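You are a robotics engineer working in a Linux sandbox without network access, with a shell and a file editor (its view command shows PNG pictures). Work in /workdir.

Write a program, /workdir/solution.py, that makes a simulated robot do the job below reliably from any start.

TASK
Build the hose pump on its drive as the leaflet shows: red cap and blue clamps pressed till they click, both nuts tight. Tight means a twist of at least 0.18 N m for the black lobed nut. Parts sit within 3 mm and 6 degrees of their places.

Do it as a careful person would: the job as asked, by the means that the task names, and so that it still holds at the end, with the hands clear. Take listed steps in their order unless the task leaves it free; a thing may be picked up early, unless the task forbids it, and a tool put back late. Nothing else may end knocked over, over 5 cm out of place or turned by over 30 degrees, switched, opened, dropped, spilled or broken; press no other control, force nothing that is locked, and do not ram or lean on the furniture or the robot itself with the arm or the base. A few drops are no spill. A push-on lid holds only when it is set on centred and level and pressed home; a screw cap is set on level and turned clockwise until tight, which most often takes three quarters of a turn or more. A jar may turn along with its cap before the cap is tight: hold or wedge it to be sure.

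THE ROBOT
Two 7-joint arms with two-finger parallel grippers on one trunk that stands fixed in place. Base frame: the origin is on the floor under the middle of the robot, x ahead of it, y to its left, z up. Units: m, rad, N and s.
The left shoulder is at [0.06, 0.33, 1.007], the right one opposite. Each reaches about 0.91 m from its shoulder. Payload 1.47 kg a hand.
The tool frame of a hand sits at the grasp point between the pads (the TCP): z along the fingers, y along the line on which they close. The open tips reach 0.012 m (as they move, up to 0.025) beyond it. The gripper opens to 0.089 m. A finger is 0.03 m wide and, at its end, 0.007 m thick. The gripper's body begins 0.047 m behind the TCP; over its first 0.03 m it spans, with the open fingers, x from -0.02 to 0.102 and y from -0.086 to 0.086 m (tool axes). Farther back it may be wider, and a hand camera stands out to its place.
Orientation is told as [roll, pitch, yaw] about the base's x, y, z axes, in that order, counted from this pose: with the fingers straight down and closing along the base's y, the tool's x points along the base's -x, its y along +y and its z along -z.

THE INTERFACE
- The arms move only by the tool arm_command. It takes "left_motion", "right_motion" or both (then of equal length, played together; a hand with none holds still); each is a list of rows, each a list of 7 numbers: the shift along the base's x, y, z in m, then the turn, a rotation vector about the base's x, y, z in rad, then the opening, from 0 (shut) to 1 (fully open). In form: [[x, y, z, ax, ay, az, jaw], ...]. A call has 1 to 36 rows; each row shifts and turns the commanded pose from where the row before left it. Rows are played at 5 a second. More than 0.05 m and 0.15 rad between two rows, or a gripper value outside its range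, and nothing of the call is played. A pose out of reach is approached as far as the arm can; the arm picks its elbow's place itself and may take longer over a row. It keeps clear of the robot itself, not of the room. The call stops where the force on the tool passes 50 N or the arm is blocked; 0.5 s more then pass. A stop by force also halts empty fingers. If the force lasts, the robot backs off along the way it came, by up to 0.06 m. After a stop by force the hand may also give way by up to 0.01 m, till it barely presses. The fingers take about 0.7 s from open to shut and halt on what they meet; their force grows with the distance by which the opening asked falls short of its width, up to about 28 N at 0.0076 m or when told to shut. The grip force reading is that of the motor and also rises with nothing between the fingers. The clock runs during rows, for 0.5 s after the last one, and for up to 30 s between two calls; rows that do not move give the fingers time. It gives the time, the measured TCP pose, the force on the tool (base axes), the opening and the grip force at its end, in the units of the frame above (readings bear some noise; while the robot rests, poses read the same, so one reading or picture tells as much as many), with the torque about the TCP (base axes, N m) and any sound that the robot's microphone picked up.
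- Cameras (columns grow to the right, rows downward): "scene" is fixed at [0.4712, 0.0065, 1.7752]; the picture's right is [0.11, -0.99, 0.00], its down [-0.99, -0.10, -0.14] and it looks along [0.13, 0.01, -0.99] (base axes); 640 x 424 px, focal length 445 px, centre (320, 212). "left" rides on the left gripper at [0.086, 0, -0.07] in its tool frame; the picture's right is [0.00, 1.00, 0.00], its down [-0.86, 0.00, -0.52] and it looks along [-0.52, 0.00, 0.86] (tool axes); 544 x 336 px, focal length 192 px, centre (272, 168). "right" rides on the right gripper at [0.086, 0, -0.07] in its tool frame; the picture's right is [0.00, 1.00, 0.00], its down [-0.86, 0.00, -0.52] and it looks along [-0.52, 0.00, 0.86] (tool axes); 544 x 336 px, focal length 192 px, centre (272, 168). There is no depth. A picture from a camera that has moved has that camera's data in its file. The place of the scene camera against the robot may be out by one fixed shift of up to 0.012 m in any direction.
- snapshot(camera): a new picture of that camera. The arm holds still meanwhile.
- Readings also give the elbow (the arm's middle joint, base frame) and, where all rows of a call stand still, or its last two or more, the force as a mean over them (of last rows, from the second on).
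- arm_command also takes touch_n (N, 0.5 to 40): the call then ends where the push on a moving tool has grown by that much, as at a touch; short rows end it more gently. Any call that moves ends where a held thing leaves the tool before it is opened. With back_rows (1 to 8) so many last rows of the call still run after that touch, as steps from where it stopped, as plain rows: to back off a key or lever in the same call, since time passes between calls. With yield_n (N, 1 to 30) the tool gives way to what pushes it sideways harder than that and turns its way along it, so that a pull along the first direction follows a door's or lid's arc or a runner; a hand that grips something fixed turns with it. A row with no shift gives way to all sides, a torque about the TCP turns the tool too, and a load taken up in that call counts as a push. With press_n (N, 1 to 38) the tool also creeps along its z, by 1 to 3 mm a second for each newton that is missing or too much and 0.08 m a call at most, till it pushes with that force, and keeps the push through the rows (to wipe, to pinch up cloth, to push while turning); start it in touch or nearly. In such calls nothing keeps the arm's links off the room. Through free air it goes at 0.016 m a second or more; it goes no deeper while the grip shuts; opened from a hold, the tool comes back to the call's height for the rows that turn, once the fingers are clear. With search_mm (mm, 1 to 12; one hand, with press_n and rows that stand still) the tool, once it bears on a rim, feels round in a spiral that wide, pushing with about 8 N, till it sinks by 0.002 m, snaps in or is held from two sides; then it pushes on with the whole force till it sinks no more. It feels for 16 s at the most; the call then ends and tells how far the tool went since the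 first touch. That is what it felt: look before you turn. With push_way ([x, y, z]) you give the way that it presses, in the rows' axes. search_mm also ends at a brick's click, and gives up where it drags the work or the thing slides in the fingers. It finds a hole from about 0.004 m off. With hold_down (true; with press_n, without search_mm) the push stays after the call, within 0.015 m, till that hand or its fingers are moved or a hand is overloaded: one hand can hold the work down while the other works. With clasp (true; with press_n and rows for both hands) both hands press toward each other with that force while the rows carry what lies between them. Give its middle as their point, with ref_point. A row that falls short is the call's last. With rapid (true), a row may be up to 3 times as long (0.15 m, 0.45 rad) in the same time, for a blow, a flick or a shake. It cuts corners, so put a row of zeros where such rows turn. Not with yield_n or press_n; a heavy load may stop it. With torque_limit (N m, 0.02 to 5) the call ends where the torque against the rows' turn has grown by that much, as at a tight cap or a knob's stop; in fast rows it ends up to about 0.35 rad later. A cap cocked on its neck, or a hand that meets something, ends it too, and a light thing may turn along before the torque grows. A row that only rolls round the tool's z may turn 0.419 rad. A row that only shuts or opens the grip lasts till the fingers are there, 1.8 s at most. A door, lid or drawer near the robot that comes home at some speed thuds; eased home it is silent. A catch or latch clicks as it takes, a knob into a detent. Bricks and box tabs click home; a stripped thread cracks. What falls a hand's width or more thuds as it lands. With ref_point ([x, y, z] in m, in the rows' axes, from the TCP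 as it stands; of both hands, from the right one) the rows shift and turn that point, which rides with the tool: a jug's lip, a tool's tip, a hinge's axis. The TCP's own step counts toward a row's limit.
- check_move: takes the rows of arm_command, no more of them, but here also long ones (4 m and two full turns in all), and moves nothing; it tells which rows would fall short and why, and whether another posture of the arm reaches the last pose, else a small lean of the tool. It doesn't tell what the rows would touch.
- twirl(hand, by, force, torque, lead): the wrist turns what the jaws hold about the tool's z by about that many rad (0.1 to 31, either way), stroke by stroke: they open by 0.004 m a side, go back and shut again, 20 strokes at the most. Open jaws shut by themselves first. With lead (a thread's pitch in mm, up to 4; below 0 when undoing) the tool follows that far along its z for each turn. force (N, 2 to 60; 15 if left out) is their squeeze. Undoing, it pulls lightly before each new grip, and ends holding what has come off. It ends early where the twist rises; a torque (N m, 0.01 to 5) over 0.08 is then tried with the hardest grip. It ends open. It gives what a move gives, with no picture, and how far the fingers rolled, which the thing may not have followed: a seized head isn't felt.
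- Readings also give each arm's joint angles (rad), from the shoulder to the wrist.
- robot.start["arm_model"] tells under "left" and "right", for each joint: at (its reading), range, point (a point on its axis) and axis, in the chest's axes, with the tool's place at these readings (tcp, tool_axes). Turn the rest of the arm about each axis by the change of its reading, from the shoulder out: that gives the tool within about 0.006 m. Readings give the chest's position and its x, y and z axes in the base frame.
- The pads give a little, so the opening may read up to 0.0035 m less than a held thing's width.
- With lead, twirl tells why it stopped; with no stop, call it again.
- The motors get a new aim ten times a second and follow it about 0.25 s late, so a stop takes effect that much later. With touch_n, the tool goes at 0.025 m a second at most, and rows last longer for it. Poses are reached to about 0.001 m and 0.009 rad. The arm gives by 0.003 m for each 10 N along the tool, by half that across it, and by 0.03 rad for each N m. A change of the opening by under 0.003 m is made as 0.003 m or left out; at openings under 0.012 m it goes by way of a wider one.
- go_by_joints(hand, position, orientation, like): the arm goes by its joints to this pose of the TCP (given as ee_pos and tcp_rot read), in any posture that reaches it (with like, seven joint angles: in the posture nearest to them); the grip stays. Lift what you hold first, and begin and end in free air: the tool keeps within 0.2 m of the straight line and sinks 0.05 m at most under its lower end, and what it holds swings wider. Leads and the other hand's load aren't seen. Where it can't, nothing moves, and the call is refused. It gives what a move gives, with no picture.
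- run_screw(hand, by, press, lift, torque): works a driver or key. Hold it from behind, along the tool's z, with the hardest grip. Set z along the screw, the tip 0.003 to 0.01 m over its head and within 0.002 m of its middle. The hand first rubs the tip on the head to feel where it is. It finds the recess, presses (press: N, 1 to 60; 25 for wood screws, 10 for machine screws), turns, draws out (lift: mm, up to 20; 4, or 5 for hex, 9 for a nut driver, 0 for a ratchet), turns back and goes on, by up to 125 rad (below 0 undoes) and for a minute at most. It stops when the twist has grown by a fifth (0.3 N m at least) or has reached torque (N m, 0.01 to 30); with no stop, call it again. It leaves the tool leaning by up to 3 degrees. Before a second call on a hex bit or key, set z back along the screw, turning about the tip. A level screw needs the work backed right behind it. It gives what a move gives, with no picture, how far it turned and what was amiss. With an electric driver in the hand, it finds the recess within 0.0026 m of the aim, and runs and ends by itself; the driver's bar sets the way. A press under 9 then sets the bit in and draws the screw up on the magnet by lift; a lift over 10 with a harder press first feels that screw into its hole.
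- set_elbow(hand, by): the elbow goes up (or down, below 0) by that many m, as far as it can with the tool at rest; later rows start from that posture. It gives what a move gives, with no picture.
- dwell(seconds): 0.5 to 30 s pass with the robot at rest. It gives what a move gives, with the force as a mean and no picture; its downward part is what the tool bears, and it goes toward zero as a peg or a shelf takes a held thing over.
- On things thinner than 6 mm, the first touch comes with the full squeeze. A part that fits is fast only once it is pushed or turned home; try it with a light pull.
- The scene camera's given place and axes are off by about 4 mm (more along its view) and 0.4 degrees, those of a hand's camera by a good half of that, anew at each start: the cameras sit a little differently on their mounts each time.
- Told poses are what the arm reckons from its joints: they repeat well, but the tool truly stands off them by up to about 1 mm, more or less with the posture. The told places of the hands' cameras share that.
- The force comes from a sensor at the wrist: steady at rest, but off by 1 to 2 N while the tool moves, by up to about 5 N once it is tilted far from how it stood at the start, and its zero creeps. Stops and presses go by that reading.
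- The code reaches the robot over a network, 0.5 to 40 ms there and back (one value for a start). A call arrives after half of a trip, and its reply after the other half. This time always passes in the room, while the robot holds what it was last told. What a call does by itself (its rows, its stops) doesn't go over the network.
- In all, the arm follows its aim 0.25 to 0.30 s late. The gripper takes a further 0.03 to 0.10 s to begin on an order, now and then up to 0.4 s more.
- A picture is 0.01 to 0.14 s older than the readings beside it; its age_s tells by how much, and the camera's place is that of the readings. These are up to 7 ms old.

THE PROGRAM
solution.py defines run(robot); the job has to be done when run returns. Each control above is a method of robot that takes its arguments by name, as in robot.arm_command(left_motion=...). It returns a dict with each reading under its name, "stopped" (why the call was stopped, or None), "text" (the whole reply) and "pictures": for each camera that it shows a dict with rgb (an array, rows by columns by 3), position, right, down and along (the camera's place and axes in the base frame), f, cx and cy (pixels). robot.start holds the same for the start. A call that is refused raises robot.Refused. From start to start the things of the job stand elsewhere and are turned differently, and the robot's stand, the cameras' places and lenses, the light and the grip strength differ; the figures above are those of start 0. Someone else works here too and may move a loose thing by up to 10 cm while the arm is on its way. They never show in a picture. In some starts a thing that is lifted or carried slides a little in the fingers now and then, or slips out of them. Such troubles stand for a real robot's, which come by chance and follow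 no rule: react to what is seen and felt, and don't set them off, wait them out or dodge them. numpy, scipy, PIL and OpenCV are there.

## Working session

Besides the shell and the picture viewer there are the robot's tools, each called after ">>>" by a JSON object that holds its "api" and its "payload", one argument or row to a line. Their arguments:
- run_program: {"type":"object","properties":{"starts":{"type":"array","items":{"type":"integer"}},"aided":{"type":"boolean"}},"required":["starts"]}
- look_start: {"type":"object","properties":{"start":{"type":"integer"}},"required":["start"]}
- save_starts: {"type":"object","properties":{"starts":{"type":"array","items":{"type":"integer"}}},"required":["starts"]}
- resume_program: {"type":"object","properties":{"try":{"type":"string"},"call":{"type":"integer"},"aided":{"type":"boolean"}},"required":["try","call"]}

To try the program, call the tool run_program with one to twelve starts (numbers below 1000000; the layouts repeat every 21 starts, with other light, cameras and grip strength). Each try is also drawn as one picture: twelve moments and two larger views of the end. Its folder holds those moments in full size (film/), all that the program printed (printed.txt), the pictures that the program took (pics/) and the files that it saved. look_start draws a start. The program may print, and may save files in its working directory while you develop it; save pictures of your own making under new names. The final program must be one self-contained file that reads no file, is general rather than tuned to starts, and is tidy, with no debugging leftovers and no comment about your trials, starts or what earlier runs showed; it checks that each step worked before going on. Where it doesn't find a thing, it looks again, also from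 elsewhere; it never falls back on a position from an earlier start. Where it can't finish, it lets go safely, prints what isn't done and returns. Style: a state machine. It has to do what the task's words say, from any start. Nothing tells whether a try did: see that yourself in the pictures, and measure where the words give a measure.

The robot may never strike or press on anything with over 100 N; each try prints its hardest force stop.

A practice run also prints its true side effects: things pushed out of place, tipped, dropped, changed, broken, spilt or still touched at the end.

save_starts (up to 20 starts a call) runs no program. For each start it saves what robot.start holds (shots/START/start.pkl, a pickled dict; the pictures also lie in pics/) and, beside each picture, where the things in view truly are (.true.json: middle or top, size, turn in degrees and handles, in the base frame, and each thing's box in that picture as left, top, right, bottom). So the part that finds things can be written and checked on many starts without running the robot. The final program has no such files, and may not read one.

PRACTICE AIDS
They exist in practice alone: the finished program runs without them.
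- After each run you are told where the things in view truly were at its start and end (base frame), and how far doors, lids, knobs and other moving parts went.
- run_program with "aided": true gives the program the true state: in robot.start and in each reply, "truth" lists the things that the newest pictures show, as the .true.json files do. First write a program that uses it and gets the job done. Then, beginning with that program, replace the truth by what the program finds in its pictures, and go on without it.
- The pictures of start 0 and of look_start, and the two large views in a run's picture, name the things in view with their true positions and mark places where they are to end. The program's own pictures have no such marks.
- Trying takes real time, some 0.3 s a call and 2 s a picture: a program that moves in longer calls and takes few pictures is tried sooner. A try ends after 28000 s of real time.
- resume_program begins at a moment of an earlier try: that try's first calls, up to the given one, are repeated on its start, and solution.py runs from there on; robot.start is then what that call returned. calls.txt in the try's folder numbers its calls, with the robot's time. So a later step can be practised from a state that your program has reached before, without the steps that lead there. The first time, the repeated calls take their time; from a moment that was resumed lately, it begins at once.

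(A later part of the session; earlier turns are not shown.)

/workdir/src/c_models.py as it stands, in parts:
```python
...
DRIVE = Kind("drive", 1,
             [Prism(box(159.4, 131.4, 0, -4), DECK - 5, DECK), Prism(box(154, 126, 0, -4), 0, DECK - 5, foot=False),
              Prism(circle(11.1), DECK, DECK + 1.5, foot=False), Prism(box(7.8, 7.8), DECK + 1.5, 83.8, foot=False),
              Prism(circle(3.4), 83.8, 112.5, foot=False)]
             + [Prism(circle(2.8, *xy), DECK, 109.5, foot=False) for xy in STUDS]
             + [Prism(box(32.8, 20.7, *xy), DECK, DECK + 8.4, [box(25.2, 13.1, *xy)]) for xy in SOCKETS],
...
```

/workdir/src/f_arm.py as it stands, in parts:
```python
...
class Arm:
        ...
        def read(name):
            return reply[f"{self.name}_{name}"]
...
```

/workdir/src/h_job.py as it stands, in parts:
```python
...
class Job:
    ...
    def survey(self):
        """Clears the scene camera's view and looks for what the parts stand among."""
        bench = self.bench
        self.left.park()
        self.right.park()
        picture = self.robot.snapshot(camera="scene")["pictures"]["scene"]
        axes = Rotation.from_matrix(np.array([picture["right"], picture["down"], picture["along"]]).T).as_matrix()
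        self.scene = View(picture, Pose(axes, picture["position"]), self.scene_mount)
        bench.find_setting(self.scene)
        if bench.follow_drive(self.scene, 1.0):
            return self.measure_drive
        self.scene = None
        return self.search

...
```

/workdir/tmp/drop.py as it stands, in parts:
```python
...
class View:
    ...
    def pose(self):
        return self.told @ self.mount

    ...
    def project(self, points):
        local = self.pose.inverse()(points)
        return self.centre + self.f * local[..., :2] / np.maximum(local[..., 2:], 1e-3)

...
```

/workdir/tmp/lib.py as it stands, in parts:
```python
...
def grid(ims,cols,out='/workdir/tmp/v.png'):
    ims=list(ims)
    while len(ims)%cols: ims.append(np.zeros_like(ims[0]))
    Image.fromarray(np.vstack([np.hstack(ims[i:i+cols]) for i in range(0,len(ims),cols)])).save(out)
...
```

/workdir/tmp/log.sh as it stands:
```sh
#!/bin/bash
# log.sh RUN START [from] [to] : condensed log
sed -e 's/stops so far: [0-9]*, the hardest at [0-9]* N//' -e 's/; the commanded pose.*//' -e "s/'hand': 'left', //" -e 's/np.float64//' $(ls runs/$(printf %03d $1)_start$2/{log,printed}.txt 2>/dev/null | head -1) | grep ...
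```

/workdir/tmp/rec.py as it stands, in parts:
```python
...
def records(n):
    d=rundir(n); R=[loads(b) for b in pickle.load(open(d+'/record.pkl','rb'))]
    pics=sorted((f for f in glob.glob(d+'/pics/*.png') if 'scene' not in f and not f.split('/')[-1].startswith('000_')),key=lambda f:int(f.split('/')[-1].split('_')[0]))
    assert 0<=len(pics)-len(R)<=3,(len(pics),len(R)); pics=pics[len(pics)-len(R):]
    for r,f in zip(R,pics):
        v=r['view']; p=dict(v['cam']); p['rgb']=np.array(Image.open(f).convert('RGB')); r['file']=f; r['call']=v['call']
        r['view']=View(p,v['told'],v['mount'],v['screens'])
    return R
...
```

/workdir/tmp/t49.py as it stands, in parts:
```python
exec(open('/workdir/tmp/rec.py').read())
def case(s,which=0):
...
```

```bash
cd /workdir && cat src/b_shapes.py src/d_fit.py
```

```text
# ---------------------------------------------------------------- shapes (outlines in mm)

def arc(x, y, radius, start, end, count):
    angles = np.radians(np.linspace(start, end, count))
    return np.stack([x + radius * np.cos(angles), y + radius * np.sin(angles)], 1)


def circle(radius, x=0.0, y=0.0):
    return arc(x, y, radius, 0, 360, 49)[:-1]


def box(width, depth, x=0.0, y=0.0):
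    return np.array([[-1, -1], [1, -1], [1, 1], [-1, 1]]) * [width / 2, depth / 2] + [x, y]


def mirrored(half):
    return np.vstack([half, np.array(half)[::-1] * [-1, 1]])


def along_outline(loop, spacing):
    """Evenly spaced points on a closed outline, and its direction at each."""
    sides = np.roll(loop, -1, 0) - loop
    lengths = length(sides)
    ends = np.cumsum(lengths)
    count = max(12, round(ends[-1] / spacing))
    at = (np.arange(count) + 0.5) * ends[-1] / count
    side = np.searchsorted(ends, at)
    ways = sides[side] / lengths[side, None]
    return loop[side] + ways * (at - ends[side] + lengths[side])[:, None], ways


def outward(ways):
    return ways[..., ::-1] * [1, -1]


class Prism:
    """An anticlockwise outline, with holes, drawn out from z0 to z1."""
    CELL = 0.25 * MM
    SKIN = 0.4 * MM

    def __init__(self, outline, z0, z1, holes=(), foot=True):
        self.loops = [np.array(outline, float) * MM] + [np.array(hole, float)[::-1] * MM for hole in holes]
        self.z0, self.z1, self.foot = z0 * MM, z1 * MM, foot
        self.low = np.append(self.loops[0].min(0), self.z0)
        self.high = np.append(self.loops[0].max(0), self.z1)

    @cached_property
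    def core(self):
        """Raster of the section, less a skin so that grazing rays pass."""
        width, height = np.ceil((self.high - self.low)[:2] / self.CELL).astype(int) + 1
        raster = np.zeros((height, width), np.uint8)
        cv2.fillPoly(raster, [np.round((loop - self.low[:2]) / self.CELL).astype(np.int32) for loop in self.loops], 1)
        return cv2.erode(raster, np.ones((5, 5), np.uint8), borderValue=0) > 0

    @cached_property
    def marrow(self):
        """Some hundred points within the prism, close under its top."""
        step = max(1, round(math.sqrt(self.core.sum() / 150)))
        cells = np.argwhere(self.core[step // 2::step, step // 2::step])[:, ::-1] * step + step // 2
        return at_height(self.low[:2] + cells * self.CELL, self.z1 - self.SKIN)

    @cached_property
    def hull(self):
        """Points spread over the prism's walls and top."""
        spacing = max(5 * MM, (self.high - self.low).max() / 20)
        xy = along_outline(self.loops[0], spacing)[0]
        heights = np.linspace(self.z0, self.z1, 2 + int((self.z1 - self.z0) / (1.5 * spacing)))
        return np.vstack([at_height(xy, z) for z in heights] + [self.marrow[::4]])

    def blocks(self, points, eye):
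        """Which of the lines from the points to the eye pass through the prism."""
        way = eye - points
        way = np.where(np.abs(way) < 1e-9, 1e-9, way)
        a, b = (self.low + self.SKIN - points) / way, (self.high - self.SKIN - points) / way
        enter = np.maximum(np.minimum(a, b).max(1), 0)
        leave = np.minimum(np.maximum(a, b).min(1), 1)
        hit = enter < leave
        if hit.any():
            steps = enter[hit, None] + (leave - enter)[hit, None] * np.linspace(0, 1, 20)
            xy = points[hit, None, :2] + steps[..., None] * way[hit, None, :2]
            cell = np.round((xy - self.low[:2]) / self.CELL).astype(int)
            hit[hit] = self.core[cell[..., 1], cell[..., 0]].any(1)
        return hit

    def edges(self, eye, pixel):
        """Points, directions and weights of the edges that face the eye, a few pixels apart."""
        near, far = (self.z1, self.z0) if 2 * eye[2] > self.z0 + self.z1 else (self.z0, self.z1)
        height, spacing = self.z1 - self.z0, 2.5 * pixel
        for loop in self.loops:
            xy, ways = along_outline(loop, spacing)
            wall = (unit(eye - at_height(xy, near))[:, :2] * outward(ways)).sum(1) * height / pixel
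            thin = (wall > 0) & (wall < 3)
            yield (at_height(xy, np.where(thin, (near + far) / 2, near)), at_height(ways, 0.0),
                   np.where(thin & (wall > 1), 0.25, 1.0))
            if self.foot:
                yield at_height(xy[wall >= 3], far), at_height(ways[wall >= 3], 0.0), np.full((wall >= 3).sum(), 0.4)
            sides = unit(np.roll(loop, -1, 0) - loop)
            seen = ((eye[:2] - loop) * outward(sides)).sum(1) > 0
            sharp = (sides * np.roll(sides, 1, 0)).sum(1) < 0.7
            for corner in loop[(seen != np.roll(seen, 1)) | (sharp & seen)]:
                count = int(height * length(unit(eye - at_height(corner, near))[:2]) / spacing)
                z = self.z0 + (np.arange(count) + 0.5) / max(count, 1) * height
                yield at_height(np.tile(corner, (count, 1)), z), np.tile(UP, (count, 1)), np.full(count, 0.7)


# ---------------------------------------------------------------- fitting shapes to pictures

def lookup(image, uv):
    """Bilinear reading of an image at (rows, columns, 2) places."""
    return cv2.remap(image, uv.astype(np.float32), None, cv2.INTER_LINEAR, borderMode=cv2.BORDER_REPLICATE)


def hidden(points, eye, solids):
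    """Which points lie behind one of the solids."""
    behind = np.zeros(len(points), bool)
    for prisms, pose in solids:
        back = pose.inverse()
        for prism in prisms:
            behind |= prism.blocks(back(points), back(eye))
    return behind


class View:
    """A picture, the place of its camera, and the solids that ride along and hide things in it."""

    def __init__(self, picture, told, mount=Pose(), screens=()):
        self.picture, self.rgb = picture, np.asarray(picture["rgb"])
        self.f = picture["f"]
        self.centre = np.array([picture["cx"], picture["cy"]]) - 0.5
        self.told, self.mount, self.screens = told, mount, list(screens)

    @property
    def pose(self):
        return self.told @ self.mount

    @cached_property
    def slopes(self):
        image = cv2.GaussianBlur(self.rgb.astype(np.float32), (0, 0), 0.6)
        return cv2.Scharr(image, -1, 1, 0) / 32, cv2.Scharr(image, -1, 0, 1) / 32

    @cached_property
    def grain(self):
        return max(0.8, float(np.median(length(self.slopes[0]))))

    @cached_property
    def tints(self):
        """Lightness, red over green, and green over blue of each pixel, against the bench."""
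        patch = at_height(Chart((0.55, -0.4), (0.8, 0.6), 0.01).xy.reshape(-1, 2), BENCH_Z)
        uv = self.project(patch[self.shows(patch)])
        bench = np.median(lookup(self.rgb, uv[None])[0] if len(uv) > 30 else self.rgb.reshape(-1, 3), 0)
        ratios = np.log((cv2.GaussianBlur(self.rgb.astype(np.float32), (0, 0), 0.6) + 8) / (bench + 8))
        return (ratios @ np.array([[1 / 3, 1 / 3, 1 / 3], [1, -1, 0], [0, 1, -1]]).T).astype(np.float32)

    def likeness(self, kind, uv):
        """From 0 to 1, how much these places have the kind's colour."""
        tints, (low, high) = lookup(self.tints, uv), kind.tint
        beyond = np.maximum(np.maximum(low - tints, tints - high), 0) / np.float32([0.08, 0.03, 0.03])
        return np.exp(-0.5 * (beyond ** 2).sum(-1))

    def project(self, points):
        local = self.pose.inverse()(points)
        return self.centre + self.f * local[..., :2] / np.maximum(local[..., 2:], 1e-3)

    def pixel(self, point):
        """The size of a pixel at this point of the room."""
        return max(self.pose.inverse()(point)[2], 0.04) / self.f

    def inside(self, uv, margin=3):
        height, width = self.rgb.shape[:2]
        return (uv > margin).all(-1) & (uv < (width - 1 - margin, height - 1 - margin)).all(-1)

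    def shows(self, points, solids=()):
        """Which points lie in the picture and behind none of the solids."""
        return self.inside(self.project(points)) & ~hidden(points, self.pose.t, [*solids, *self.screens])

    def colour(self, thing, others=()):
        """How much of the thing's colour is seen where it should be, and what share of it is in view."""
        points = thing.face
        shown = self.shows(points, others)
        if not shown.any():
            return 0.0, 0.0
        return float(self.likeness(thing.kind, self.project(points[shown])[None]).mean()), float(shown.mean())

    def contrast(self, uv, normals, offsets):
        """The picture's slope across and along an edge, at these offsets from it in pixels."""
        spots = uv[:, None] + normals[:, None] * offsets[:, None]
        tangents = outward(normals)[:, None]
        slope_u, slope_v = (sum(lookup(s, spots + k * tangents) for k in (-1, 0, 1)) / 3 for s in self.slopes)
        return (length(slope_u * normals[:, None, :1] + slope_v * normals[:, None, 1:]),
                length(slope_u * tangents[..., :1] + slope_v * tangents[..., 1:]))


class Edges:
    """The edges of a solid that a view should show, as points in the solid's own frame."""

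    def __init__(self, view, prisms, pose, others=()):
        self.view = view
        eye = pose.inverse()(view.pose.t)
        found = [edge for prism in prisms for edge in prism.edges(eye, view.pixel(pose((prism.low + prism.high) / 2)))]
        points, ways, weights = (np.concatenate(column) for column in zip(*found))
        shown = view.shows(pose(points), [(prisms, pose), *others])
        self.points, self.ways, self.weights = points[shown], ways[shown], weights[shown]

    def match(self, pose, spread):
        """The points in the room, their normals in the picture, the offsets to its edges, and their worth."""
        view, world = self.view, pose(self.points)
        uv = view.project(world)
        normals = outward(unit(view.project(pose(self.points + 0.5 * MM * self.ways)) - uv))
        offsets = np.arange(-math.ceil(4 * spread) - 1, math.ceil(4 * spread) + 2) * 0.5
        across, along = view.contrast(uv, normals, offsets)
        before, here, after = across[:, :-2], across[:, 1:-1], across[:, 2:]
        clear = np.maximum(here - along[:, 1:-1] - view.grain, 0)
        worth = clear / (clear + 4 * view.grain) * (here >= before) * (here > after)
        best = np.argmax(worth * np.exp(-0.5 * (offsets[1:-1] / spread) ** 2), 1)
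        before, here, after, worth = (a[np.arange(len(best)), best] for a in (before, here, after, worth))
        vertex = 0.25 * (before - after) / np.minimum(before - 2 * here + after, -1e-6)
        offset = offsets[1:-1][best] + np.clip(vertex, -0.25, 0.25)
        return world, normals, offset, self.weights * worth * np.exp(-0.5 * (offset / spread) ** 2)

    def equations(self, pose, spread):
        """How each offset changes with a shift and turn of the solid and of the camera; offsets; worth."""
        world, normals, offset, worth = self.match(pose, spread)
        camera = self.view.pose
        local = camera.inverse()(world)
        rate = at_height(normals, -(normals * local[:, :2]).sum(1) / local[:, 2]) * self.view.f / local[:, 2:]
        pull = rate @ camera.R.T
        return np.hstack([pull, np.cross(world - pose.t, pull), -rate, -np.cross(local, rate)]), offset, worth


def slack(x, y, z, roll, pitch, yaw):
    """How far a guess may be out, from mm and degrees."""
    return np.array([x * MM, y * MM, z * MM, roll * DEG, pitch * DEG, yaw * DEG]) + 1e-7


FIXED = slack(0, 0, 0, 0, 0, 0)
WIDE = (5, 4, 3, 2, 1.5, 1, 1)


def fit(views, prisms, guess, free, others=(), spreads=(3, 2, 1.5, 1, 1), axes=np.eye(3), mount_free=FIXED):
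    """The pose near the guess at which the solid's edges agree best with the views, and the share that agree.

    With mount_free, the views' common camera mount is corrected along with it.
    """
    frame = np.eye(12)
    frame[:3, :3] = frame[3:6, 3:6] = axes
    stiffness = np.diag(np.concatenate([free, mount_free]) ** -2)
    pose, mount, moved, support = guess, views[0].mount, np.zeros(12), 0.0
    for index, spread in enumerate(spreads):
        if index % 3 == 0:
            edges = [found for found in (Edges(view, prisms, pose, others) for view in views) if len(found.points)]
            if not edges:
                break
        rates, offsets, worth = (np.concatenate(column) for column in zip(*(e.equations(pose, spread) for e in edges)))
        support = worth.sum() / (sum(found.weights.sum() for found in edges) + 2)
        rates, worth = rates @ frame, worth * 2 / spread ** 2
        step = np.linalg.solve(rates.T @ (rates * worth[:, None]) + stiffness,
                               rates.T @ (worth * offsets) - stiffness @ moved)
        moved += step
        pose = guess.shifted(axes @ moved[:3]).turned(axes @ moved[3:6])
        if mount_free is not FIXED:
            for view in views:
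                view.mount = mount @ Pose(turn(moved[9:]), moved[6:9])
    return pose, support


def best_of(views, prisms, guesses, free, others=()):
    """The fit that agrees best, from several guesses."""
    return max((fit(views, prisms, guess, free, others, WIDE) for guess in guesses), key=lambda tried: tried[1])
```

```bash
cd /workdir && cat > tmp/t52.py <<'E'
exec(open('/workdir/tmp/rec.py').read())
ims=[]
for s in (214,217,219,222,223,225):
    R=records((42,s))
    md=[i for i,r in enumerate(R) if r['state']=='measure_drive']
    last=md[-4:]
    print(s,last,[R[i]['call'] for i in last])
    for i in last[1:]:
        r=R[i]; v=r['view']; d=[t for t in r['things'] if t.kind is DRIVE][0]
        c=v.project(d.pose(np.array([0,0,0.07])))
        h=95; s_=400/(2*h)
        M=np.array([[s_,0,200-s_*c[0]],[0,s_,200-s_*c[1]]])
        im=cv2.warpAffine(v.rgb,M,(400,400),flags=cv2.INTER_CUBIC); cv2.putText(im,str(s),(4,14),0,0.5,(255,255,0),1); ims.append(im)
ims=[cv2.resize(i,(300,300),interpolation=cv2.INTER_AREA) for i in ims]
grid(ims,6)
E
python tmp/t52.py
```

```text
214 [94, 107, 108, 109] [268, 300, 302, 304]
217 [115, 128, 129, 130] [353, 385, 387, 389]
219 [45, 58, 59, 60] [120, 152, 154, 156]
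222 [153, 166, 167, 168] [482, 513, 515, 517]
223 [184, 197, 198, 199] [609, 641, 643, 645]
225 [102, 103, 104, 105] [311, 317, 319, 321]
```

View /workdir/tmp/v.png

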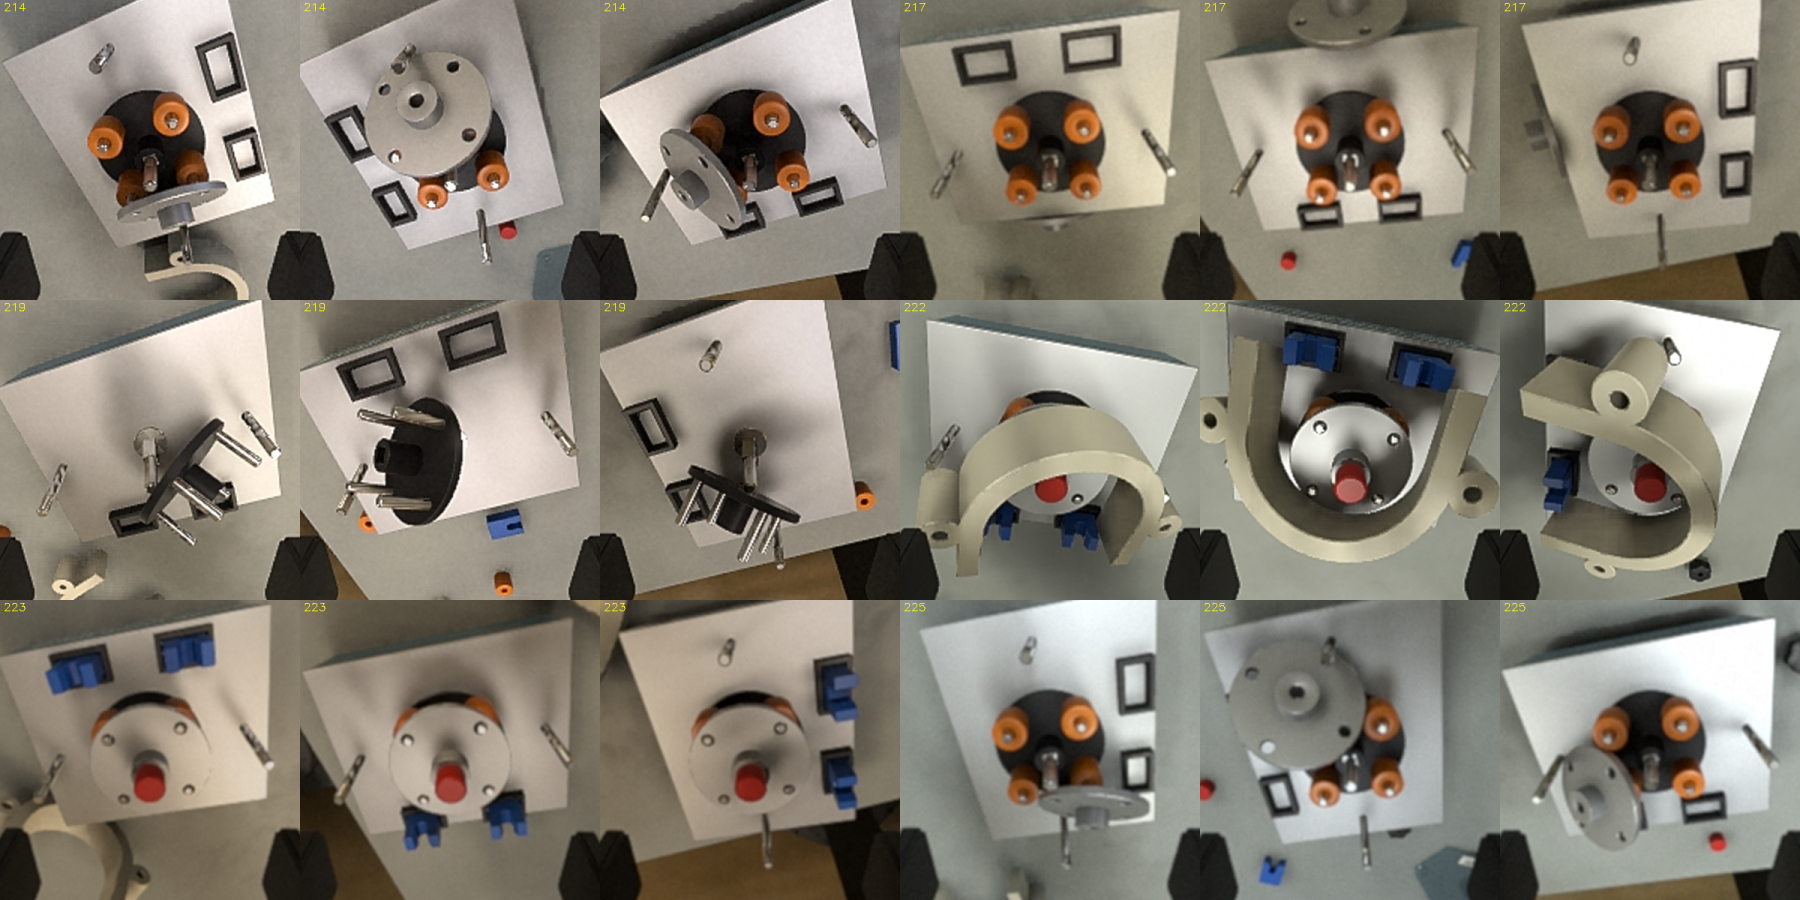

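```bash
cd /workdir && bash tmp/log.sh 42 223 | grep -n -B12 -A14 "out of reach" | cut -c1-220; echo ======; bash tmp/log.sh 42 216 | grep -n -B40 -A14 "out of reach" | cut -c1-220
```

```text
216-      hold  [0. 0. 0.] [0. 0. 0.] TRUE[ 0.4  0.2 -0. ] tilt 0
217-#109 call 383 t=736 insert 
218-   [384] 740s l 16 {'touch_n': 5} p=[648.9 140.1 871.3] F=[-1.5  1.3  0.2] Tz=0.02 w=16.8 TOUCH 16
219-      off seat [[-0.06 -0.32  1.5 ] [ 0.06 -0.15  0.02]]
220-#110 call 385 t=741 press 
221-   [388] 747s l 11 {'touch_n': 3} p=[648.2 141.  882.9] F=[-1.5  1.4  0.1] Tz=0.02 w=0.0 TOUCH 8
222-   [389] 750s l 8 {'press_n': 10, 'yield_n': 1.5} p=[648.1 141.  882.5] F=[-1.9  1.5  9.9] Tz=0.02 w=0.0 
223-   [390] 752s l 8 {'press_n': 18, 'yield_n': 1.5} p=[647.5 141.3 881.2] F=[-2.   1.9 18. ] Tz=0.01 w=0.0 heard: snap
224-   [391] 753s l 4 {'press_n': 1, 'yield_n': 1} p=[646.1 141.3 881.8] F=[-0.1  0.9  2.3] Tz=0.02 w=0.0 
225-      pressed True opening 0.0 TRUE[-0.3  0.3  0.6] tilt 0
226-#111 call 391 t=753 leave 
227-#113 call 392 t=757 approach clamp (600.2 591.2 739.8 y30.2) left tilt 52 twist -87 -> (597.0 595.2 758.5 y30.0)
228:Setback: the left arm was stopped: out of reach.
229-#114 call 393 t=762 recover 
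230-#115 call 394 t=763 survey 
231-#116 call 397 t=772 measure_drive 
232-#117 call 401 t=783 take_stock 
233-#118 call 401 t=783 search 
234-#120 call 401 t=783 approach clamp (600.0 592.1 739.8 y29.9) left tilt 52 twist -87 -> (597.0 595.2 758.5 y30.0)
235-   [403] 795s l set_elbow {'by': 0.14192714859681965} p=[592.9 604.4 915.4] F=[-0.7  2.3 -2.2] Tz=-0.03 w=40.0 
236-      refine (600.3 590.2 739.8 y30.2) 0.69 TRUE[-0.4  0.6  0.2] tilt 90
237-#121 call 408 t=801 grasp 
238-   [410] 808s l 11 {'touch_n': 6} p=[593.1 602.4 769.4] F=[-0.5  2.4 -1.7] Tz=-0.04 w=40.0 
239-      noted [ 0.29 -0.03  0.01] [-0.02  0.13  2.16] elbow short 9 [-1.06  0.93  0.41  1.5   0.62  1.09 -2.19]
240-#122 call 412 t=809 set_down 
241-      hold  [0. 0. 0.] [0. 0. 0.] TRUE[0.1 0.9 0.6] tilt 0
242-   [416] 819s l 15 {'touch_n': 3} p=[612.5 569.3 771.2] F=[-1.3  1.2  0.7] Tz=-0.02 w=24.0 TOUCH 15
======
167-      off seat [[ 0.48 -0.2   1.5 ] [-0.04  0.31  0.12]]
168-#76 call 268 t=491 press 
169-   [271] 497s l 11 {'touch_n': 3} p=[712.8 238.1 881.8] F=[0.2 1.2 0.3] Tz=0.01 w=0.0 TOUCH 10
170-   [272] 500s l 8 {'press_n': 10, 'yield_n': 1.5} p=[712.6 238.3 881.5] F=[0.1 1.1 9.1] Tz=0.01 w=0.0 
171-   [273] 502s l 8 {'press_n': 18, 'yield_n': 1.5} p=[712.4 237.9 881. ] F=[-0.6  1.2 17.9] Tz=0.00 w=0.0 
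172-   [274] 504s l 8 {'press_n': 25, 'yield_n': 1.5} p=[712.1 238.2 879.9] F=[-0.9  1.7 25.3] Tz=-0.01 w=0.0 heard: snap
173-   [275] 505s l 4 {'press_n': 1, 'yield_n': 1} p=[710.5 238.4 880.5] F=[2.8 0.5 3.5] Tz=0.01 w=0.0 
174-      pressed True opening 0.0 TRUE[ 1.1 -0.3  0.6] tilt 0
175-#77 call 275 t=505 leave 
176-#79 call 276 t=509 approach clamp (572.8 258.7 740.0 y-0.4) left tilt 10 twist 8 -> (590.0 390.0 739.8 y-0.0)
177-      refine (572.2 258.8 740.0 y0.1) 0.72 TRUE[ 1.8  0.2 -0. ] tilt 90
178-#80 call 281 t=517 grasp 
179-   [283] 521s l 10 {'touch_n': 6} p=[571.  258.3 768.4] F=[ 0.3  0.8 -0.2] Tz=-0.01 w=48.9 
180-      noted [-0.96  0.27  0.15] [ 0.08  0.76 -0.05] elbow short 1 
181-#81 call 285 t=522 set_down 
182-   [288] 528s l dwell {'seconds': 2} p=[576.2 296.2 788.1] F=[ 0.4  0.7 -0.4] Tz=-0.01 w=39.9 
183-      fell clamp C46 [(array([ -68., -134.,    6.]), 90), (array([236.,  66.,   6.]), 90)]
184-Setback: let go clamp C46.
185-#82 call 289 t=528 recover 
186-#83 call 290 t=531 survey 
187-#84 call 292 t=536 measure_drive 
188-      on pump clamp []
189-#85 call 298 t=552 take_stock 
190-      observe new clamp(577.5 304.3 740.0 y-4.9)0.70 missing []
191-#86 call 298 t=552 search 
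192-#88 call 298 t=552 approach clamp (577.5 304.3 740.0 y-4.9) left tilt 60 twist -94 -> (584.8 387.0 756.3 y120.0)
193-      refine (578.7 306.2 740.0 y-5.7) 0.69 TRUE[-0.7 -2.2 -0. ] tilt 90
194-#89 call 304 t=573 grasp 
195-   [306] 580s l 10 {'touch_n': 6} p=[581.  324.2 766.9] F=[-0.1  1.   0.3] Tz=0.04 w=40.5 
196-      noted [-0.44  0.25  1.63] [-0.09 -0.79  0.75] elbow short 5 [-0.58  0.86  0.3   1.65  0.72  1.29 -2.44]
197-#90 call 308 t=581 set_down 
198-      hold  [0. 0. 0.] [0. 0. 0.] TRUE[0.6 1.2 1.7] tilt 1
199-   [312] 594s l 15 {'touch_n': 3} p=[608.3 400.5 777.1] F=[-0.1  1.3  0.7] Tz=0.09 w=24.0 TOUCH 12
200-#92 call 314 t=596 approach clamp (584.9 387.0 756.3 y120.0) left tilt 0 twist 24 -> seat
201-      refine (594.4 392.3 756.3 y-60.1) 0.70 TRUE[ 0.8 -0.3  0.7] tilt 0
202-#93 call 318 t=605 grasp 
203-   [320] 612s l 11 {'touch_n': 6} p=[588.9 389.2 778.3] F=[0.  0.9 0. ] Tz=0.01 w=39.9 
204-      noted [-1.08  0.23 -0.04] [-0.12  0.31 -0.14] elbow short 5 
205-#94 call 322 t=613 align 
206-      hold  [0. 0. 0.] [0. 0. 0.] TRUE[ 0.3  0.3 -0.2] tilt 1
207:Setback: the seat of the clamp is out of reach.
208-#95 call 326 t=620 recover 
209-      truth blue tube clamp [0.658, 0.208, 0.902] 1
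210-#96 call 327 t=622 set_down 
211-      HIGH PATH
212-      hold  [0. 0. 0.] [0. 0. 0.] TRUE[ 0.8 -0.3 -0.8] tilt 0
213-   [331] 635s l 15 {'touch_n': 3} p=[590.2 390.5 778.5] F=[0.1 1.3 0. ] Tz=0.02 w=24.0 TOUCH 14
214-#98 call 333 t=638 survey 
215-#99 call 336 t=644 measure_drive 
216-#100 call 340 t=656 take_stock 
217-#101 call 340 t=656 search 
218-#103 call 340 t=656 approach clamp (597.2 390.9 756.3 y-88.5) left tilt 0 twist -5 -> seat
219-      refine (596.7 389.5 756.3 y-90.9) 0.77 TRUE[1.3 0.4 0.7] tilt 0
220-#104 call 344 t=667 grasp 
221-   [346] 674s l 11 {'touch_n': 6} p=[590.1 388.8 778.4] F=[0.3 0.8 0.2] Tz=0.02 w=39.9 
```

```bash
cd /workdir && python tmp/build.py --final && python tmp/tidy.py; cp solution.py tmp/final_043.py; cp -r src old/src10
```

```text
1832 lines
```

>>> {"api": "run_program", "payload": {
  "starts": [246,247,248,249,250,251,252,253,254,255,256,257],
  "aided": false
}}

```text
start 246: the program ran to its end; ended at 1217 s after 481 calls; force stops 0; side effects: none; picture: runs/043_start246/film.png
truly, at the start (base frame, m): pump drive middle [0.701, 0.22, 0.796], turned -90.0 degrees; cream pump track middle [0.785, 0.445, 0.758], turned 4.0 degrees; black pump rotor middle [0.562, 0.332, 0.756], turned -1.0 degrees; orange roller middle [0.812, 0.225, 0.75], turned 175.0 degrees; orange roller middle [0.631, -0.191, 0.75], turned -156.0 degrees; orange roller middle [0.532, -0.095, 0.75], turned 2.0 degrees; orange roller middle [0.564, 0.218, 0.75], turned -23.0 degrees; silver rotor plate middle [0.635, 0.51, 0.749], turned 75.0 degrees; clear pump cover middle [0.776, -0.009, 0.754], turned 151.0 degrees; blue tube clamp middle [0.557, 0.061, 0.746], turned 152.0 degrees; black lobed nut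 middle [0.526, -0.044, 0.748], turned -176.0 degrees; blue tube clamp middle [0.585, -0.07, 0.746], turned 142.0 degrees; black lobed nut middle [0.7, 0.105, 0.748], turned 43.0 degrees; red rotor cap middle [0.527, 0.176, 0.747], turned -87.0 degrees
truly, at the end (base frame, m): pump drive middle [0.7, 0.22, 0.796], turned -90.0 degrees; cream pump track middle [0.712, 0.22, 0.816], turned -90.0 degrees; clear pump cover middle [0.712, 0.221, 0.848], turned -90.0 degrees; blue tube clamp middle [0.648, 0.25, 0.815], turned -90.0 degrees; black lobed nut middle [0.705, 0.157, 0.848], turned -165.0 degrees; blue tube clamp middle [0.648, 0.19, 0.815], turned 90.0 degrees; black lobed nut middle [0.704, 0.283, 0.848], turned -71.0 degrees
Setback: the part slipped out of the fingers.

start 247: the program ran to its end; ended at 1320 s after 529 calls; force stops 0; side effects: none; picture: runs/043_start247/film.png
truly, at the start (base frame, m): pump drive middle [0.714, 0.028, 0.796], turned -5.0 degrees; cream pump track middle [0.701, 0.22, 0.758], turned 157.0 degrees; black pump rotor middle [0.477, 0.265, 0.756], turned -120.0 degrees; orange roller middle [0.577, 0.191, 0.75], turned 120.0 degrees; orange roller middle [0.57, 0.128, 0.75], turned -10.0 degrees; orange roller middle [0.541, 0.011, 0.75], turned 52.0 degrees; orange roller middle [0.591, -0.346, 0.75], turned 89.0 degrees; silver rotor plate middle [0.534, 0.42, 0.749], turned -135.0 degrees; clear pump cover middle [0.79, -0.129, 0.754], turned 161.0 degrees; blue tube clamp middle [0.637, -0.244, 0.746], turned -88.0 degrees; black lobed nut middle [0.485, 0.073, 0.748], turned 51.0 degrees; blue tube clamp middle [0.673, -0.349, 0.746], turned 62.0 degrees; black lobed nut middle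 [0.727, -0.246, 0.748], turned -68.0 degrees; red rotor cap middle [0.491, -0.305, 0.747], turned -27.0 degrees
truly, at the end (base frame, m): pump drive middle [0.617, 0.037, 0.796], turned -3.0 degrees; cream pump track middle [0.617, 0.048, 0.816], turned -3.0 degrees; black pump rotor middle [0.618, 0.041, 0.816], turned -95.0 degrees; orange roller middle [0.636, 0.018, 0.815], turned 26.0 degrees; silver rotor plate middle [0.617, 0.041, 0.834], turned 175.0 degrees; clear pump cover middle [0.619, 0.048, 0.848], turned -3.0 degrees; blue tube clamp middle [0.645, -0.017, 0.815], turned 177.0 degrees; black lobed nut middle [0.68, 0.038, 0.848], turned 119.0 degrees; blue tube clamp middle [0.585, -0.014, 0.815], turned -3.0 degrees; black lobed nut middle [0.555, 0.044, 0.848], turned -93.0 degrees

start 248: the program ran to its end; ended at 458 s after 179 calls; force stops 0; side effects: none; picture: runs/043_start248/film.png
truly, at the start (base frame, m): pump drive middle [0.687, 0.193, 0.796], turned 165.0 degrees; cream pump track middle [0.781, 0.417, 0.758], turned -127.0 degrees; black pump rotor middle [0.49, 0.236, 0.756], turned -151.0 degrees; orange roller middle [0.637, 0.008, 0.75], turned 143.0 degrees; orange roller middle [0.561, 0.153, 0.75], turned 95.0 degrees; orange roller middle [0.453, -0.085, 0.75], turned 66.0 degrees; orange roller middle [0.489, -0.217, 0.75], turned 12.0 degrees; silver rotor plate middle [0.588, 0.464, 0.749], turned 120.0 degrees; clear pump cover middle [0.775, -0.181, 0.754], turned 94.0 degrees; blue tube clamp middle [0.655, -0.087, 0.746], turned 84.0 degrees; black lobed nut middle [0.461, 0.073, 0.748], turned 178.0 degrees; blue tube clamp middle [0.614, 0.069, 0.746], turned -34.0 degrees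; black lobed nut middle [0.582, -0.176, 0.748], turned -111.0 degrees; red rotor cap middle [0.806, 0.073, 0.747], turned 78.0 degrees
truly, at the end (base frame, m): pump drive middle [0.668, 0.226, 0.796], turned 164.0 degrees; cream pump track middle [0.781, 0.417, 0.758], turned -127.0 degrees; black pump rotor middle [0.583, 0.325, 0.78], turned -157.0 degrees; orange roller middle [0.637, 0.008, 0.75], turned 143.0 degrees; orange roller middle [0.561, 0.153, 0.75], turned 95.0 degrees; orange roller middle [0.453, -0.085, 0.75], turned 66.0 degrees; orange roller middle [0.489, -0.217, 0.75], turned 12.0 degrees; silver rotor plate middle [0.588, 0.464, 0.749], turned 120.0 degrees; clear pump cover middle [0.775, -0.181, 0.754], turned 94.0 degrees; blue tube clamp middle [0.655, -0.087, 0.746], turned 84.0 degrees; black lobed nut middle [0.461, 0.073, 0.748], turned 178.0 degrees; blue tube clamp middle [0.614, 0.069, 0.746], turned -34.0 degrees; black lobed nut middle [0.582, -0.176, 0.748], turned -111.0 degrees; red rotor cap middle [0.806, 0.073, 0.747], turned 78.0 degrees
Setback: the part slipped out of the fingers.
Setback: no way is found to fetch the rotor.
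Setback: no way is found to fetch the rotor.
Setback: no way is found to fetch the rotor.
Not done: rotor, roller, roller, roller, roller, plate, cap, clamp, clamp, track, cover, nut, nut

start 249: the program ran to its end; ended at 1401 s after 553 calls; force stops 0; side effects: none; picture: runs/043_start249/film.png
truly, at the start (base frame, m): pump drive middle [0.663, 0.098, 0.796], turned 176.0 degrees; cream pump track middle [0.74, 0.381, 0.758], turned 145.0 degrees; black pump rotor middle [0.566, 0.235, 0.756], turned -122.0 degrees; orange roller middle [0.699, -0.227, 0.75], turned 158.0 degrees; orange roller middle [0.618, -0.035, 0.75], turned 113.0 degrees; orange roller middle [0.583, -0.119, 0.75], turned -138.0 degrees; orange roller middle [0.577, -0.196, 0.75], turned 135.0 degrees; silver rotor plate middle [0.572, 0.392, 0.749], turned 39.0 degrees; clear pump cover middle [0.802, -0.084, 0.754], turned -75.0 degrees; blue tube clamp middle [0.526, 0.022, 0.746], turned 107.0 degrees; black lobed nut middle [0.529, -0.094, 0.748], turned -151.0 degrees; blue tube clamp middle [0.636, -0.156, 0.746], turned 104.0 degrees; black lobed nut middle [0.669, -0.339, 0.748], turned -29.0 degrees; red rotor cap middle [0.818, 0.079, 0.747], turned -19.0 degrees
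truly, at the end (base frame, m): pump drive middle [0.634, 0.12, 0.796], turned 175.0 degrees; cream pump track middle [0.634, 0.108, 0.816], turned 175.0 degrees; black pump rotor middle [0.634, 0.116, 0.816], turned -96.0 degrees; clear pump cover middle [0.634, 0.108, 0.848], turned 175.0 degrees; blue tube clamp middle [0.609, 0.174, 0.815], turned 175.0 degrees; black lobed nut middle [0.571, 0.121, 0.848], turned 135.0 degrees; blue tube clamp middle [0.668, 0.169, 0.815], turned 175.0 degrees; black lobed nut middle [0.697, 0.111, 0.848], turned 102.0 degrees
Setback: the part slipped out of the fingers.

start 250: the program ran to its end; ended at 1385 s after 553 calls; force stops 0; side effects: none; picture: runs/043_start250/film.png
truly, at the start (base frame, m): pump drive middle [0.72, 0.187, 0.796], turned 9.0 degrees; cream pump track middle [0.747, 0.374, 0.758], turned -133.0 degrees; black pump rotor middle [0.499, 0.162, 0.756], turned -139.0 degrees; orange roller middle [0.572, 0.272, 0.75], turned 18.0 degrees; orange roller middle [0.659, -0.232, 0.75], turned -80.0 degrees; orange roller middle [0.489, -0.059, 0.75], turned 27.0 degrees; orange roller middle [0.46, 0.062, 0.75], turned 71.0 degrees; silver rotor plate middle [0.598, 0.431, 0.749], turned 86.0 degrees; clear pump cover middle [0.713, -0.066, 0.754], turned -96.0 degrees; blue tube clamp middle [0.524, 0.027, 0.746], turned 123.0 degrees; black lobed nut middle [0.584, -0.192, 0.748], turned 156.0 degrees; blue tube clamp middle [0.557, -0.029, 0.746], turned 115.0 degrees; black lobed nut middle [0.657, 0.069, 0.748], turned -133.0 degrees; red rotor cap middle [0.795, 0.003, 0.747], turned 118.0 degrees
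truly, at the end (base frame, m): pump drive middle [0.657, 0.194, 0.796], turned 10.0 degrees; cream pump track middle [0.655, 0.206, 0.816], turned 10.0 degrees; black pump rotor middle [0.657, 0.198, 0.816], turned -81.0 degrees; orange roller middle [0.68, 0.181, 0.815], turned 29.0 degrees; silver rotor plate middle [0.657, 0.198, 0.834], turned 10.0 degrees; clear pump cover middle [0.656, 0.206, 0.848], turned 10.0 degrees; blue tube clamp middle [0.696, 0.148, 0.815], turned -170.0 degrees; black lobed nut middle [0.595, 0.187, 0.848], turned 124.0 degrees; blue tube clamp middle [0.637, 0.138, 0.815], turned -170.0 degrees; black lobed nut middle [0.719, 0.209, 0.848], turned -167.0 degrees
Setback: the fingers missed the roller.
Setback: the part slipped out of the fingers.

start 251: the program ran to its end; ended at 1271 s after 501 calls; force stops 0; side effects: none; picture: runs/043_start251/film.png
truly, at the start (base frame, m): pump drive middle [0.693, 0.065, 0.796], turned -21.0 degrees; cream pump track middle [0.713, 0.287, 0.758], turned 132.0 degrees; black pump rotor middle [0.525, 0.317, 0.756], turned 114.0 degrees; orange roller middle [0.465, -0.151, 0.75], turned 142.0 degrees; orange roller middle [0.526, 0.18, 0.75], turned 42.0 degrees; orange roller middle [0.494, -0.059, 0.75], turned -114.0 degrees; orange roller middle [0.569, -0.102, 0.75], turned -26.0 degrees; silver rotor plate middle [0.7, 0.486, 0.749], turned -13.0 degrees; clear pump cover middle [0.647, -0.196, 0.754], turned 164.0 degrees; blue tube clamp middle [0.638, -0.086, 0.746], turned -39.0 degrees; black lobed nut middle [0.557, 0.001, 0.748], turned -16.0 degrees; blue tube clamp middle [0.469, -0.201, 0.746], turned 96.0 degrees; black lobed nut middle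 [0.473, -0.289, 0.748], turned 122.0 degrees; red rotor cap middle [0.582, -0.375, 0.747], turned 84.0 degrees
truly, at the end (base frame, m): pump drive middle [0.631, 0.096, 0.796], turned -21.0 degrees; cream pump track middle [0.636, 0.107, 0.816], turned -21.0 degrees; black pump rotor middle [0.633, 0.1, 0.816], turned 160.0 degrees; orange roller middle [0.645, 0.074, 0.815], turned 115.0 degrees; orange roller middle [0.606, 0.088, 0.815], turned -58.0 degrees; silver rotor plate middle [0.632, 0.1, 0.834], turned -111.0 degrees; clear pump cover middle [0.635, 0.106, 0.848], turned -21.0 degrees; blue tube clamp middle [0.641, 0.037, 0.815], turned -21.0 degrees; black lobed nut middle [0.691, 0.077, 0.848], turned -48.0 degrees; blue tube clamp middle [0.585, 0.058, 0.815], turned 159.0 degrees; black lobed nut middle [0.574, 0.122, 0.848], turned -146.0 degrees
Setback: the fingers missed the plate.

start 252: the program ran to its end; ended at 1442 s after 574 calls; force stops 0; side effects: none; picture: runs/043_start252/film.png
truly, at the start (base frame, m): pump drive middle [0.697, 0.117, 0.796], turned -92.0 degrees; cream pump track middle [0.718, 0.319, 0.758], turned 80.0 degrees; black pump rotor middle [0.557, 0.184, 0.756], turned -24.0 degrees; orange roller middle [0.712, -0.026, 0.75], turned -21.0 degrees; orange roller middle [0.575, -0.103, 0.75], turned 171.0 degrees; orange roller middle [0.553, -0.339, 0.75], turned 89.0 degrees; orange roller middle [0.539, -0.017, 0.75], turned 14.0 degrees; silver rotor plate middle [0.566, 0.321, 0.749], turned -64.0 degrees; clear pump cover middle [0.822, -0.11, 0.754], turned 78.0 degrees; blue tube clamp middle [0.696, -0.239, 0.746], turned 123.0 degrees; black lobed nut middle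 [0.546, -0.198, 0.748], turned -66.0 degrees; blue tube clamp middle [0.564, 0.041, 0.746], turned 18.0 degrees; black lobed nut middle [0.569, 0.102, 0.748], turned 102.0 degrees; red rotor cap middle [0.621, -0.004, 0.747], turned -52.0 degrees
truly, at the end (base frame, m): pump drive middle [0.676, 0.13, 0.796], turned -92.0 degrees; cream pump track middle [0.688, 0.13, 0.816], turned -92.0 degrees; orange roller middle [0.659, 0.149, 0.815], turned 76.0 degrees; clear pump cover middle [0.689, 0.13, 0.848], turned -92.0 degrees; blue tube clamp middle [0.625, 0.162, 0.815], turned 88.0 degrees; black lobed nut middle [0.683, 0.193, 0.848], turned -108.0 degrees; blue tube clamp middle [0.623, 0.102, 0.815], turned -92.0 degrees; black lobed nut middle [0.678, 0.067, 0.848], turned -107.0 degrees
Setback: the fingers missed the clamp.

start 253: the program ran to its end; ended at 1505 s after 590 calls; force stops 0; side effects: none; picture: runs/043_start253/film.png
truly, at the start (base frame, m): pump drive middle [0.658, 0.078, 0.796], turned -175.0 degrees; cream pump track middle [0.776, 0.299, 0.758], turned -89.0 degrees; black pump rotor middle [0.67, 0.261, 0.756], turned -1.0 degrees; orange roller middle [0.669, -0.055, 0.75], turned -55.0 degrees; orange roller middle [0.581, -0.311, 0.75], turned -151.0 degrees; orange roller middle [0.775, -0.199, 0.75], turned -82.0 degrees; orange roller middle [0.775, 0.068, 0.75], turned -148.0 degrees; silver rotor plate middle [0.759, 0.451, 0.749], turned -142.0 degrees; clear pump cover middle [0.847, -0.084, 0.754], turned -166.0 degrees; blue tube clamp middle [0.741, -0.315, 0.746], turned 127.0 degrees; black lobed nut middle [0.574, -0.238, 0.748], turned -21.0 degrees; blue tube clamp middle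 [0.726, -0.178, 0.746], turned 146.0 degrees; black lobed nut middle [0.668, -0.154, 0.748], turned 169.0 degrees; red rotor cap middle [0.737, -0.252, 0.747], turned 132.0 degrees
truly, at the end (base frame, m): pump drive middle [0.624, 0.103, 0.796], turned -174.0 degrees; cream pump track middle [0.625, 0.091, 0.816], turned -174.0 degrees; clear pump cover middle [0.626, 0.091, 0.848], turned -174.0 degrees; blue tube clamp middle [0.648, 0.157, 0.815], turned 6.0 degrees; black lobed nut middle [0.562, 0.092, 0.848], turned -173.0 degrees; blue tube clamp middle [0.589, 0.151, 0.815], turned -174.0 degrees; black lobed nut middle [0.687, 0.105, 0.848], turned 119.0 degrees
Setback: the part slipped out of the fingers.

start 254: the program ran to its end; ended at 525 s after 196 calls; force stops 0; side effects: none; picture: runs/043_start254/film.png
truly, at the start (base frame, m): pump drive middle [0.697, 0.123, 0.796], turned 91.0 degrees; cream pump track middle [0.695, 0.363, 0.758], turned -179.0 degrees; black pump rotor middle [0.568, 0.487, 0.756], turned 13.0 degrees; orange roller middle [0.557, -0.056, 0.75], turned 61.0 degrees; orange roller middle [0.529, 0.156, 0.75], turned 150.0 degrees; orange roller middle [0.544, 0.091, 0.75], turned -93.0 degrees; orange roller middle [0.618, -0.03, 0.75], turned -164.0 degrees; silver rotor plate middle [0.534, 0.378, 0.749], turned 119.0 degrees; clear pump cover middle [0.868, -0.131, 0.754], turned -50.0 degrees; blue tube clamp middle [0.456, 0.066, 0.746], turned 22.0 degrees; black lobed nut middle [0.6, -0.203, 0.748], turned 59.0 degrees; blue tube clamp middle [0.5, -0.132, 0.746], turned -45.0 degrees; black lobed nut middle [0.478, -0.226, 0.748], turned 135.0 degrees; red rotor cap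 middle [0.585, 0.067, 0.747], turned 49.0 degrees
truly, at the end (base frame, m): pump drive middle [0.648, 0.176, 0.796], turned 87.0 degrees; cream pump track middle [0.696, 0.364, 0.758], turned -180.0 degrees; black pump rotor middle [0.592, 0.349, 0.773], turned -16.0 degrees; orange roller middle [0.557, -0.056, 0.75], turned 61.0 degrees; orange roller middle [0.529, 0.156, 0.75], turned 150.0 degrees; orange roller middle [0.544, 0.091, 0.75], turned -93.0 degrees; orange roller middle [0.618, -0.03, 0.75], turned -164.0 degrees; silver rotor plate middle [0.534, 0.378, 0.749], turned 119.0 degrees; clear pump cover middle [0.868, -0.131, 0.754], turned -50.0 degrees; blue tube clamp middle [0.456, 0.066, 0.746], turned 22.0 degrees; black lobed nut middle [0.6, -0.203, 0.748], turned 59.0 degrees; blue tube clamp middle [0.5, -0.132, 0.746], turned -45.0 degrees; black lobed nut middle [0.478, -0.226, 0.748], turned 135.0 degrees; red rotor cap middle [0.585, 0.067, 0.747], turned 49.0 degrees
Setback: the part slipped out of the fingers.
Setback: no way is found to fetch the rotor.
Setback: no way is found to fetch the rotor.
Setback: no way is found to fetch the rotor.
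Not done: rotor, roller, roller, roller, roller, plate, cap, clamp, clamp, track, cover, nut, nut

start 255: the program ran to its end; ended at 1177 s after 464 calls; force stops 0; side effects: none; picture: runs/043_start255/film.png
truly, at the start (base frame, m): pump drive middle [0.595, 0.235, 0.796], turned -174.0 degrees; cream pump track middle [0.713, 0.519, 0.758], turned -82.0 degrees; black pump rotor middle [0.813, 0.121, 0.756], turned -40.0 degrees; orange roller middle [0.533, -0.25, 0.75], turned 105.0 degrees; orange roller middle [0.728, 0.314, 0.75], turned -29.0 degrees; orange roller middle [0.719, 0.006, 0.75], turned -35.0 degrees; orange roller middle [0.772, 0.278, 0.75], turned 146.0 degrees; silver rotor plate middle [0.546, 0.478, 0.749], turned -43.0 degrees; clear pump cover middle [0.78, -0.169, 0.754], turned -99.0 degrees; blue tube clamp middle [0.643, -0.11, 0.746], turned -108.0 degrees; black lobed nut middle [0.539, -0.001, 0.748], turned -136.0 degrees; blue tube clamp middle [0.615, 0.037, 0.746], turned -18.0 degrees; black lobed nut middle [0.608, -0.187, 0.748], turned -174.0 degrees; red rotor cap middle [0.716, 0.096, 0.747], turned 35.0 degrees
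truly, at the end (base frame, m): pump drive middle [0.595, 0.235, 0.796], turned -174.0 degrees; cream pump track middle [0.596, 0.223, 0.816], turned -174.0 degrees; black pump rotor middle [0.595, 0.231, 0.816], turned 6.0 degrees; clear pump cover middle [0.596, 0.224, 0.848], turned -174.0 degrees; blue tube clamp middle [0.619, 0.29, 0.815], turned 6.0 degrees; black lobed nut middle [0.533, 0.225, 0.848], turned 155.0 degrees; blue tube clamp middle [0.56, 0.284, 0.815], turned 6.0 degrees; black lobed nut middle [0.658, 0.238, 0.848], turned -128.0 degrees

start 256: the program ran to its end; ended at 1349 s after 547 calls; force stops 0; side effects: none; picture: runs/043_start256/film.png
truly, at the start (base frame, m): pump drive middle [0.711, 0.149, 0.796], turned -84.0 degrees; cream pump track middle [0.681, 0.36, 0.758], turned 93.0 degrees; black pump rotor middle [0.538, 0.085, 0.756], turned 16.0 degrees; orange roller middle [0.836, 0.265, 0.75], turned 175.0 degrees; orange roller middle [0.668, -0.334, 0.75], turned 3.0 degrees; orange roller middle [0.526, 0.202, 0.75], turned -15.0 degrees; orange roller middle [0.582, 0.001, 0.75], turned -85.0 degrees; silver rotor plate middle [0.562, 0.46, 0.749], turned -179.0 degrees; clear pump cover middle [0.77, -0.083, 0.754], turned 120.0 degrees; blue tube clamp middle [0.551, -0.141, 0.746], turned -85.0 degrees; black lobed nut middle [0.885, -0.094, 0.748], turned 156.0 degrees; blue tube clamp middle [0.581, -0.216, 0.746], turned -170.0 degrees; black lobed nut middle [0.609, -0.098, 0.748], turned 22.0 degrees; red rotor cap middle [0.709, 0.031, 0.747], turned -180.0 degrees
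truly, at the end (base frame, m): pump drive middle [0.681, 0.161, 0.796], turned -83.0 degrees; cream pump track middle [0.692, 0.162, 0.816], turned -84.0 degrees; black pump rotor middle [0.684, 0.161, 0.816], turned 96.0 degrees; clear pump cover middle [0.692, 0.162, 0.848], turned -83.0 degrees; blue tube clamp middle [0.632, 0.125, 0.815], turned 97.0 degrees; black lobed nut middle [0.692, 0.098, 0.848], turned 147.0 degrees; blue tube clamp middle [0.625, 0.184, 0.815], turned 97.0 degrees; black lobed nut middle [0.677, 0.224, 0.848], turned -13.0 degrees
Setback: the rotor did not go into its seat.
Setback: the roller did not go into its seat.

start 257: the program ran to its end; ended at 1436 s after 556 calls; force stops 0; side effects: none; picture: runs/043_start257/film.png
truly, at the start (base frame, m): pump drive middle [0.674, 0.055, 0.796], turned -93.0 degrees; cream pump track middle [0.761, 0.4, 0.758], turned 53.0 degrees; black pump rotor middle [0.566, 0.209, 0.756], turned 88.0 degrees; orange roller middle [0.644, 0.23, 0.75], turned 92.0 degrees; orange roller middle [0.797, -0.3, 0.75], turned -47.0 degrees; orange roller middle [0.613, -0.098, 0.75], turned 157.0 degrees; orange roller middle [0.649, -0.182, 0.75], turned -61.0 degrees; silver rotor plate middle [0.508, 0.097, 0.749], turned -150.0 degrees; clear pump cover middle [0.811, -0.136, 0.754], turned -149.0 degrees; blue tube clamp middle [0.51, -0.221, 0.746], turned 45.0 degrees; black lobed nut middle [0.697, -0.343, 0.748], turned 26.0 degrees; blue tube clamp middle [0.57, -0.327, 0.746], turned 25.0 degrees; black lobed nut middle [0.567, -0.001, 0.748], turned 138.0 degrees; red rotor cap middle [0.681, -0.091, 0.747], turned 153.0 degrees
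truly, at the end (base frame, m): pump drive middle [0.65, 0.076, 0.796], turned -94.0 degrees; cream pump track middle [0.661, 0.075, 0.816], turned -94.0 degrees; black pump rotor middle [0.654, 0.075, 0.816], turned 177.0 degrees; orange roller middle [0.634, 0.096, 0.815], turned -36.0 degrees; clear pump cover middle [0.661, 0.075, 0.848], turned -94.0 degrees; blue tube clamp middle [0.596, 0.049, 0.815], turned -95.0 degrees; black lobed nut middle [0.658, 0.138, 0.848], turned 95.0 degrees; blue tube clamp middle [0.6, 0.109, 0.815], turned -95.0 degrees; black lobed nut middle [0.65, 0.013, 0.848], turned 137.0 degrees
Setback: the part slipped out of the fingers.
```

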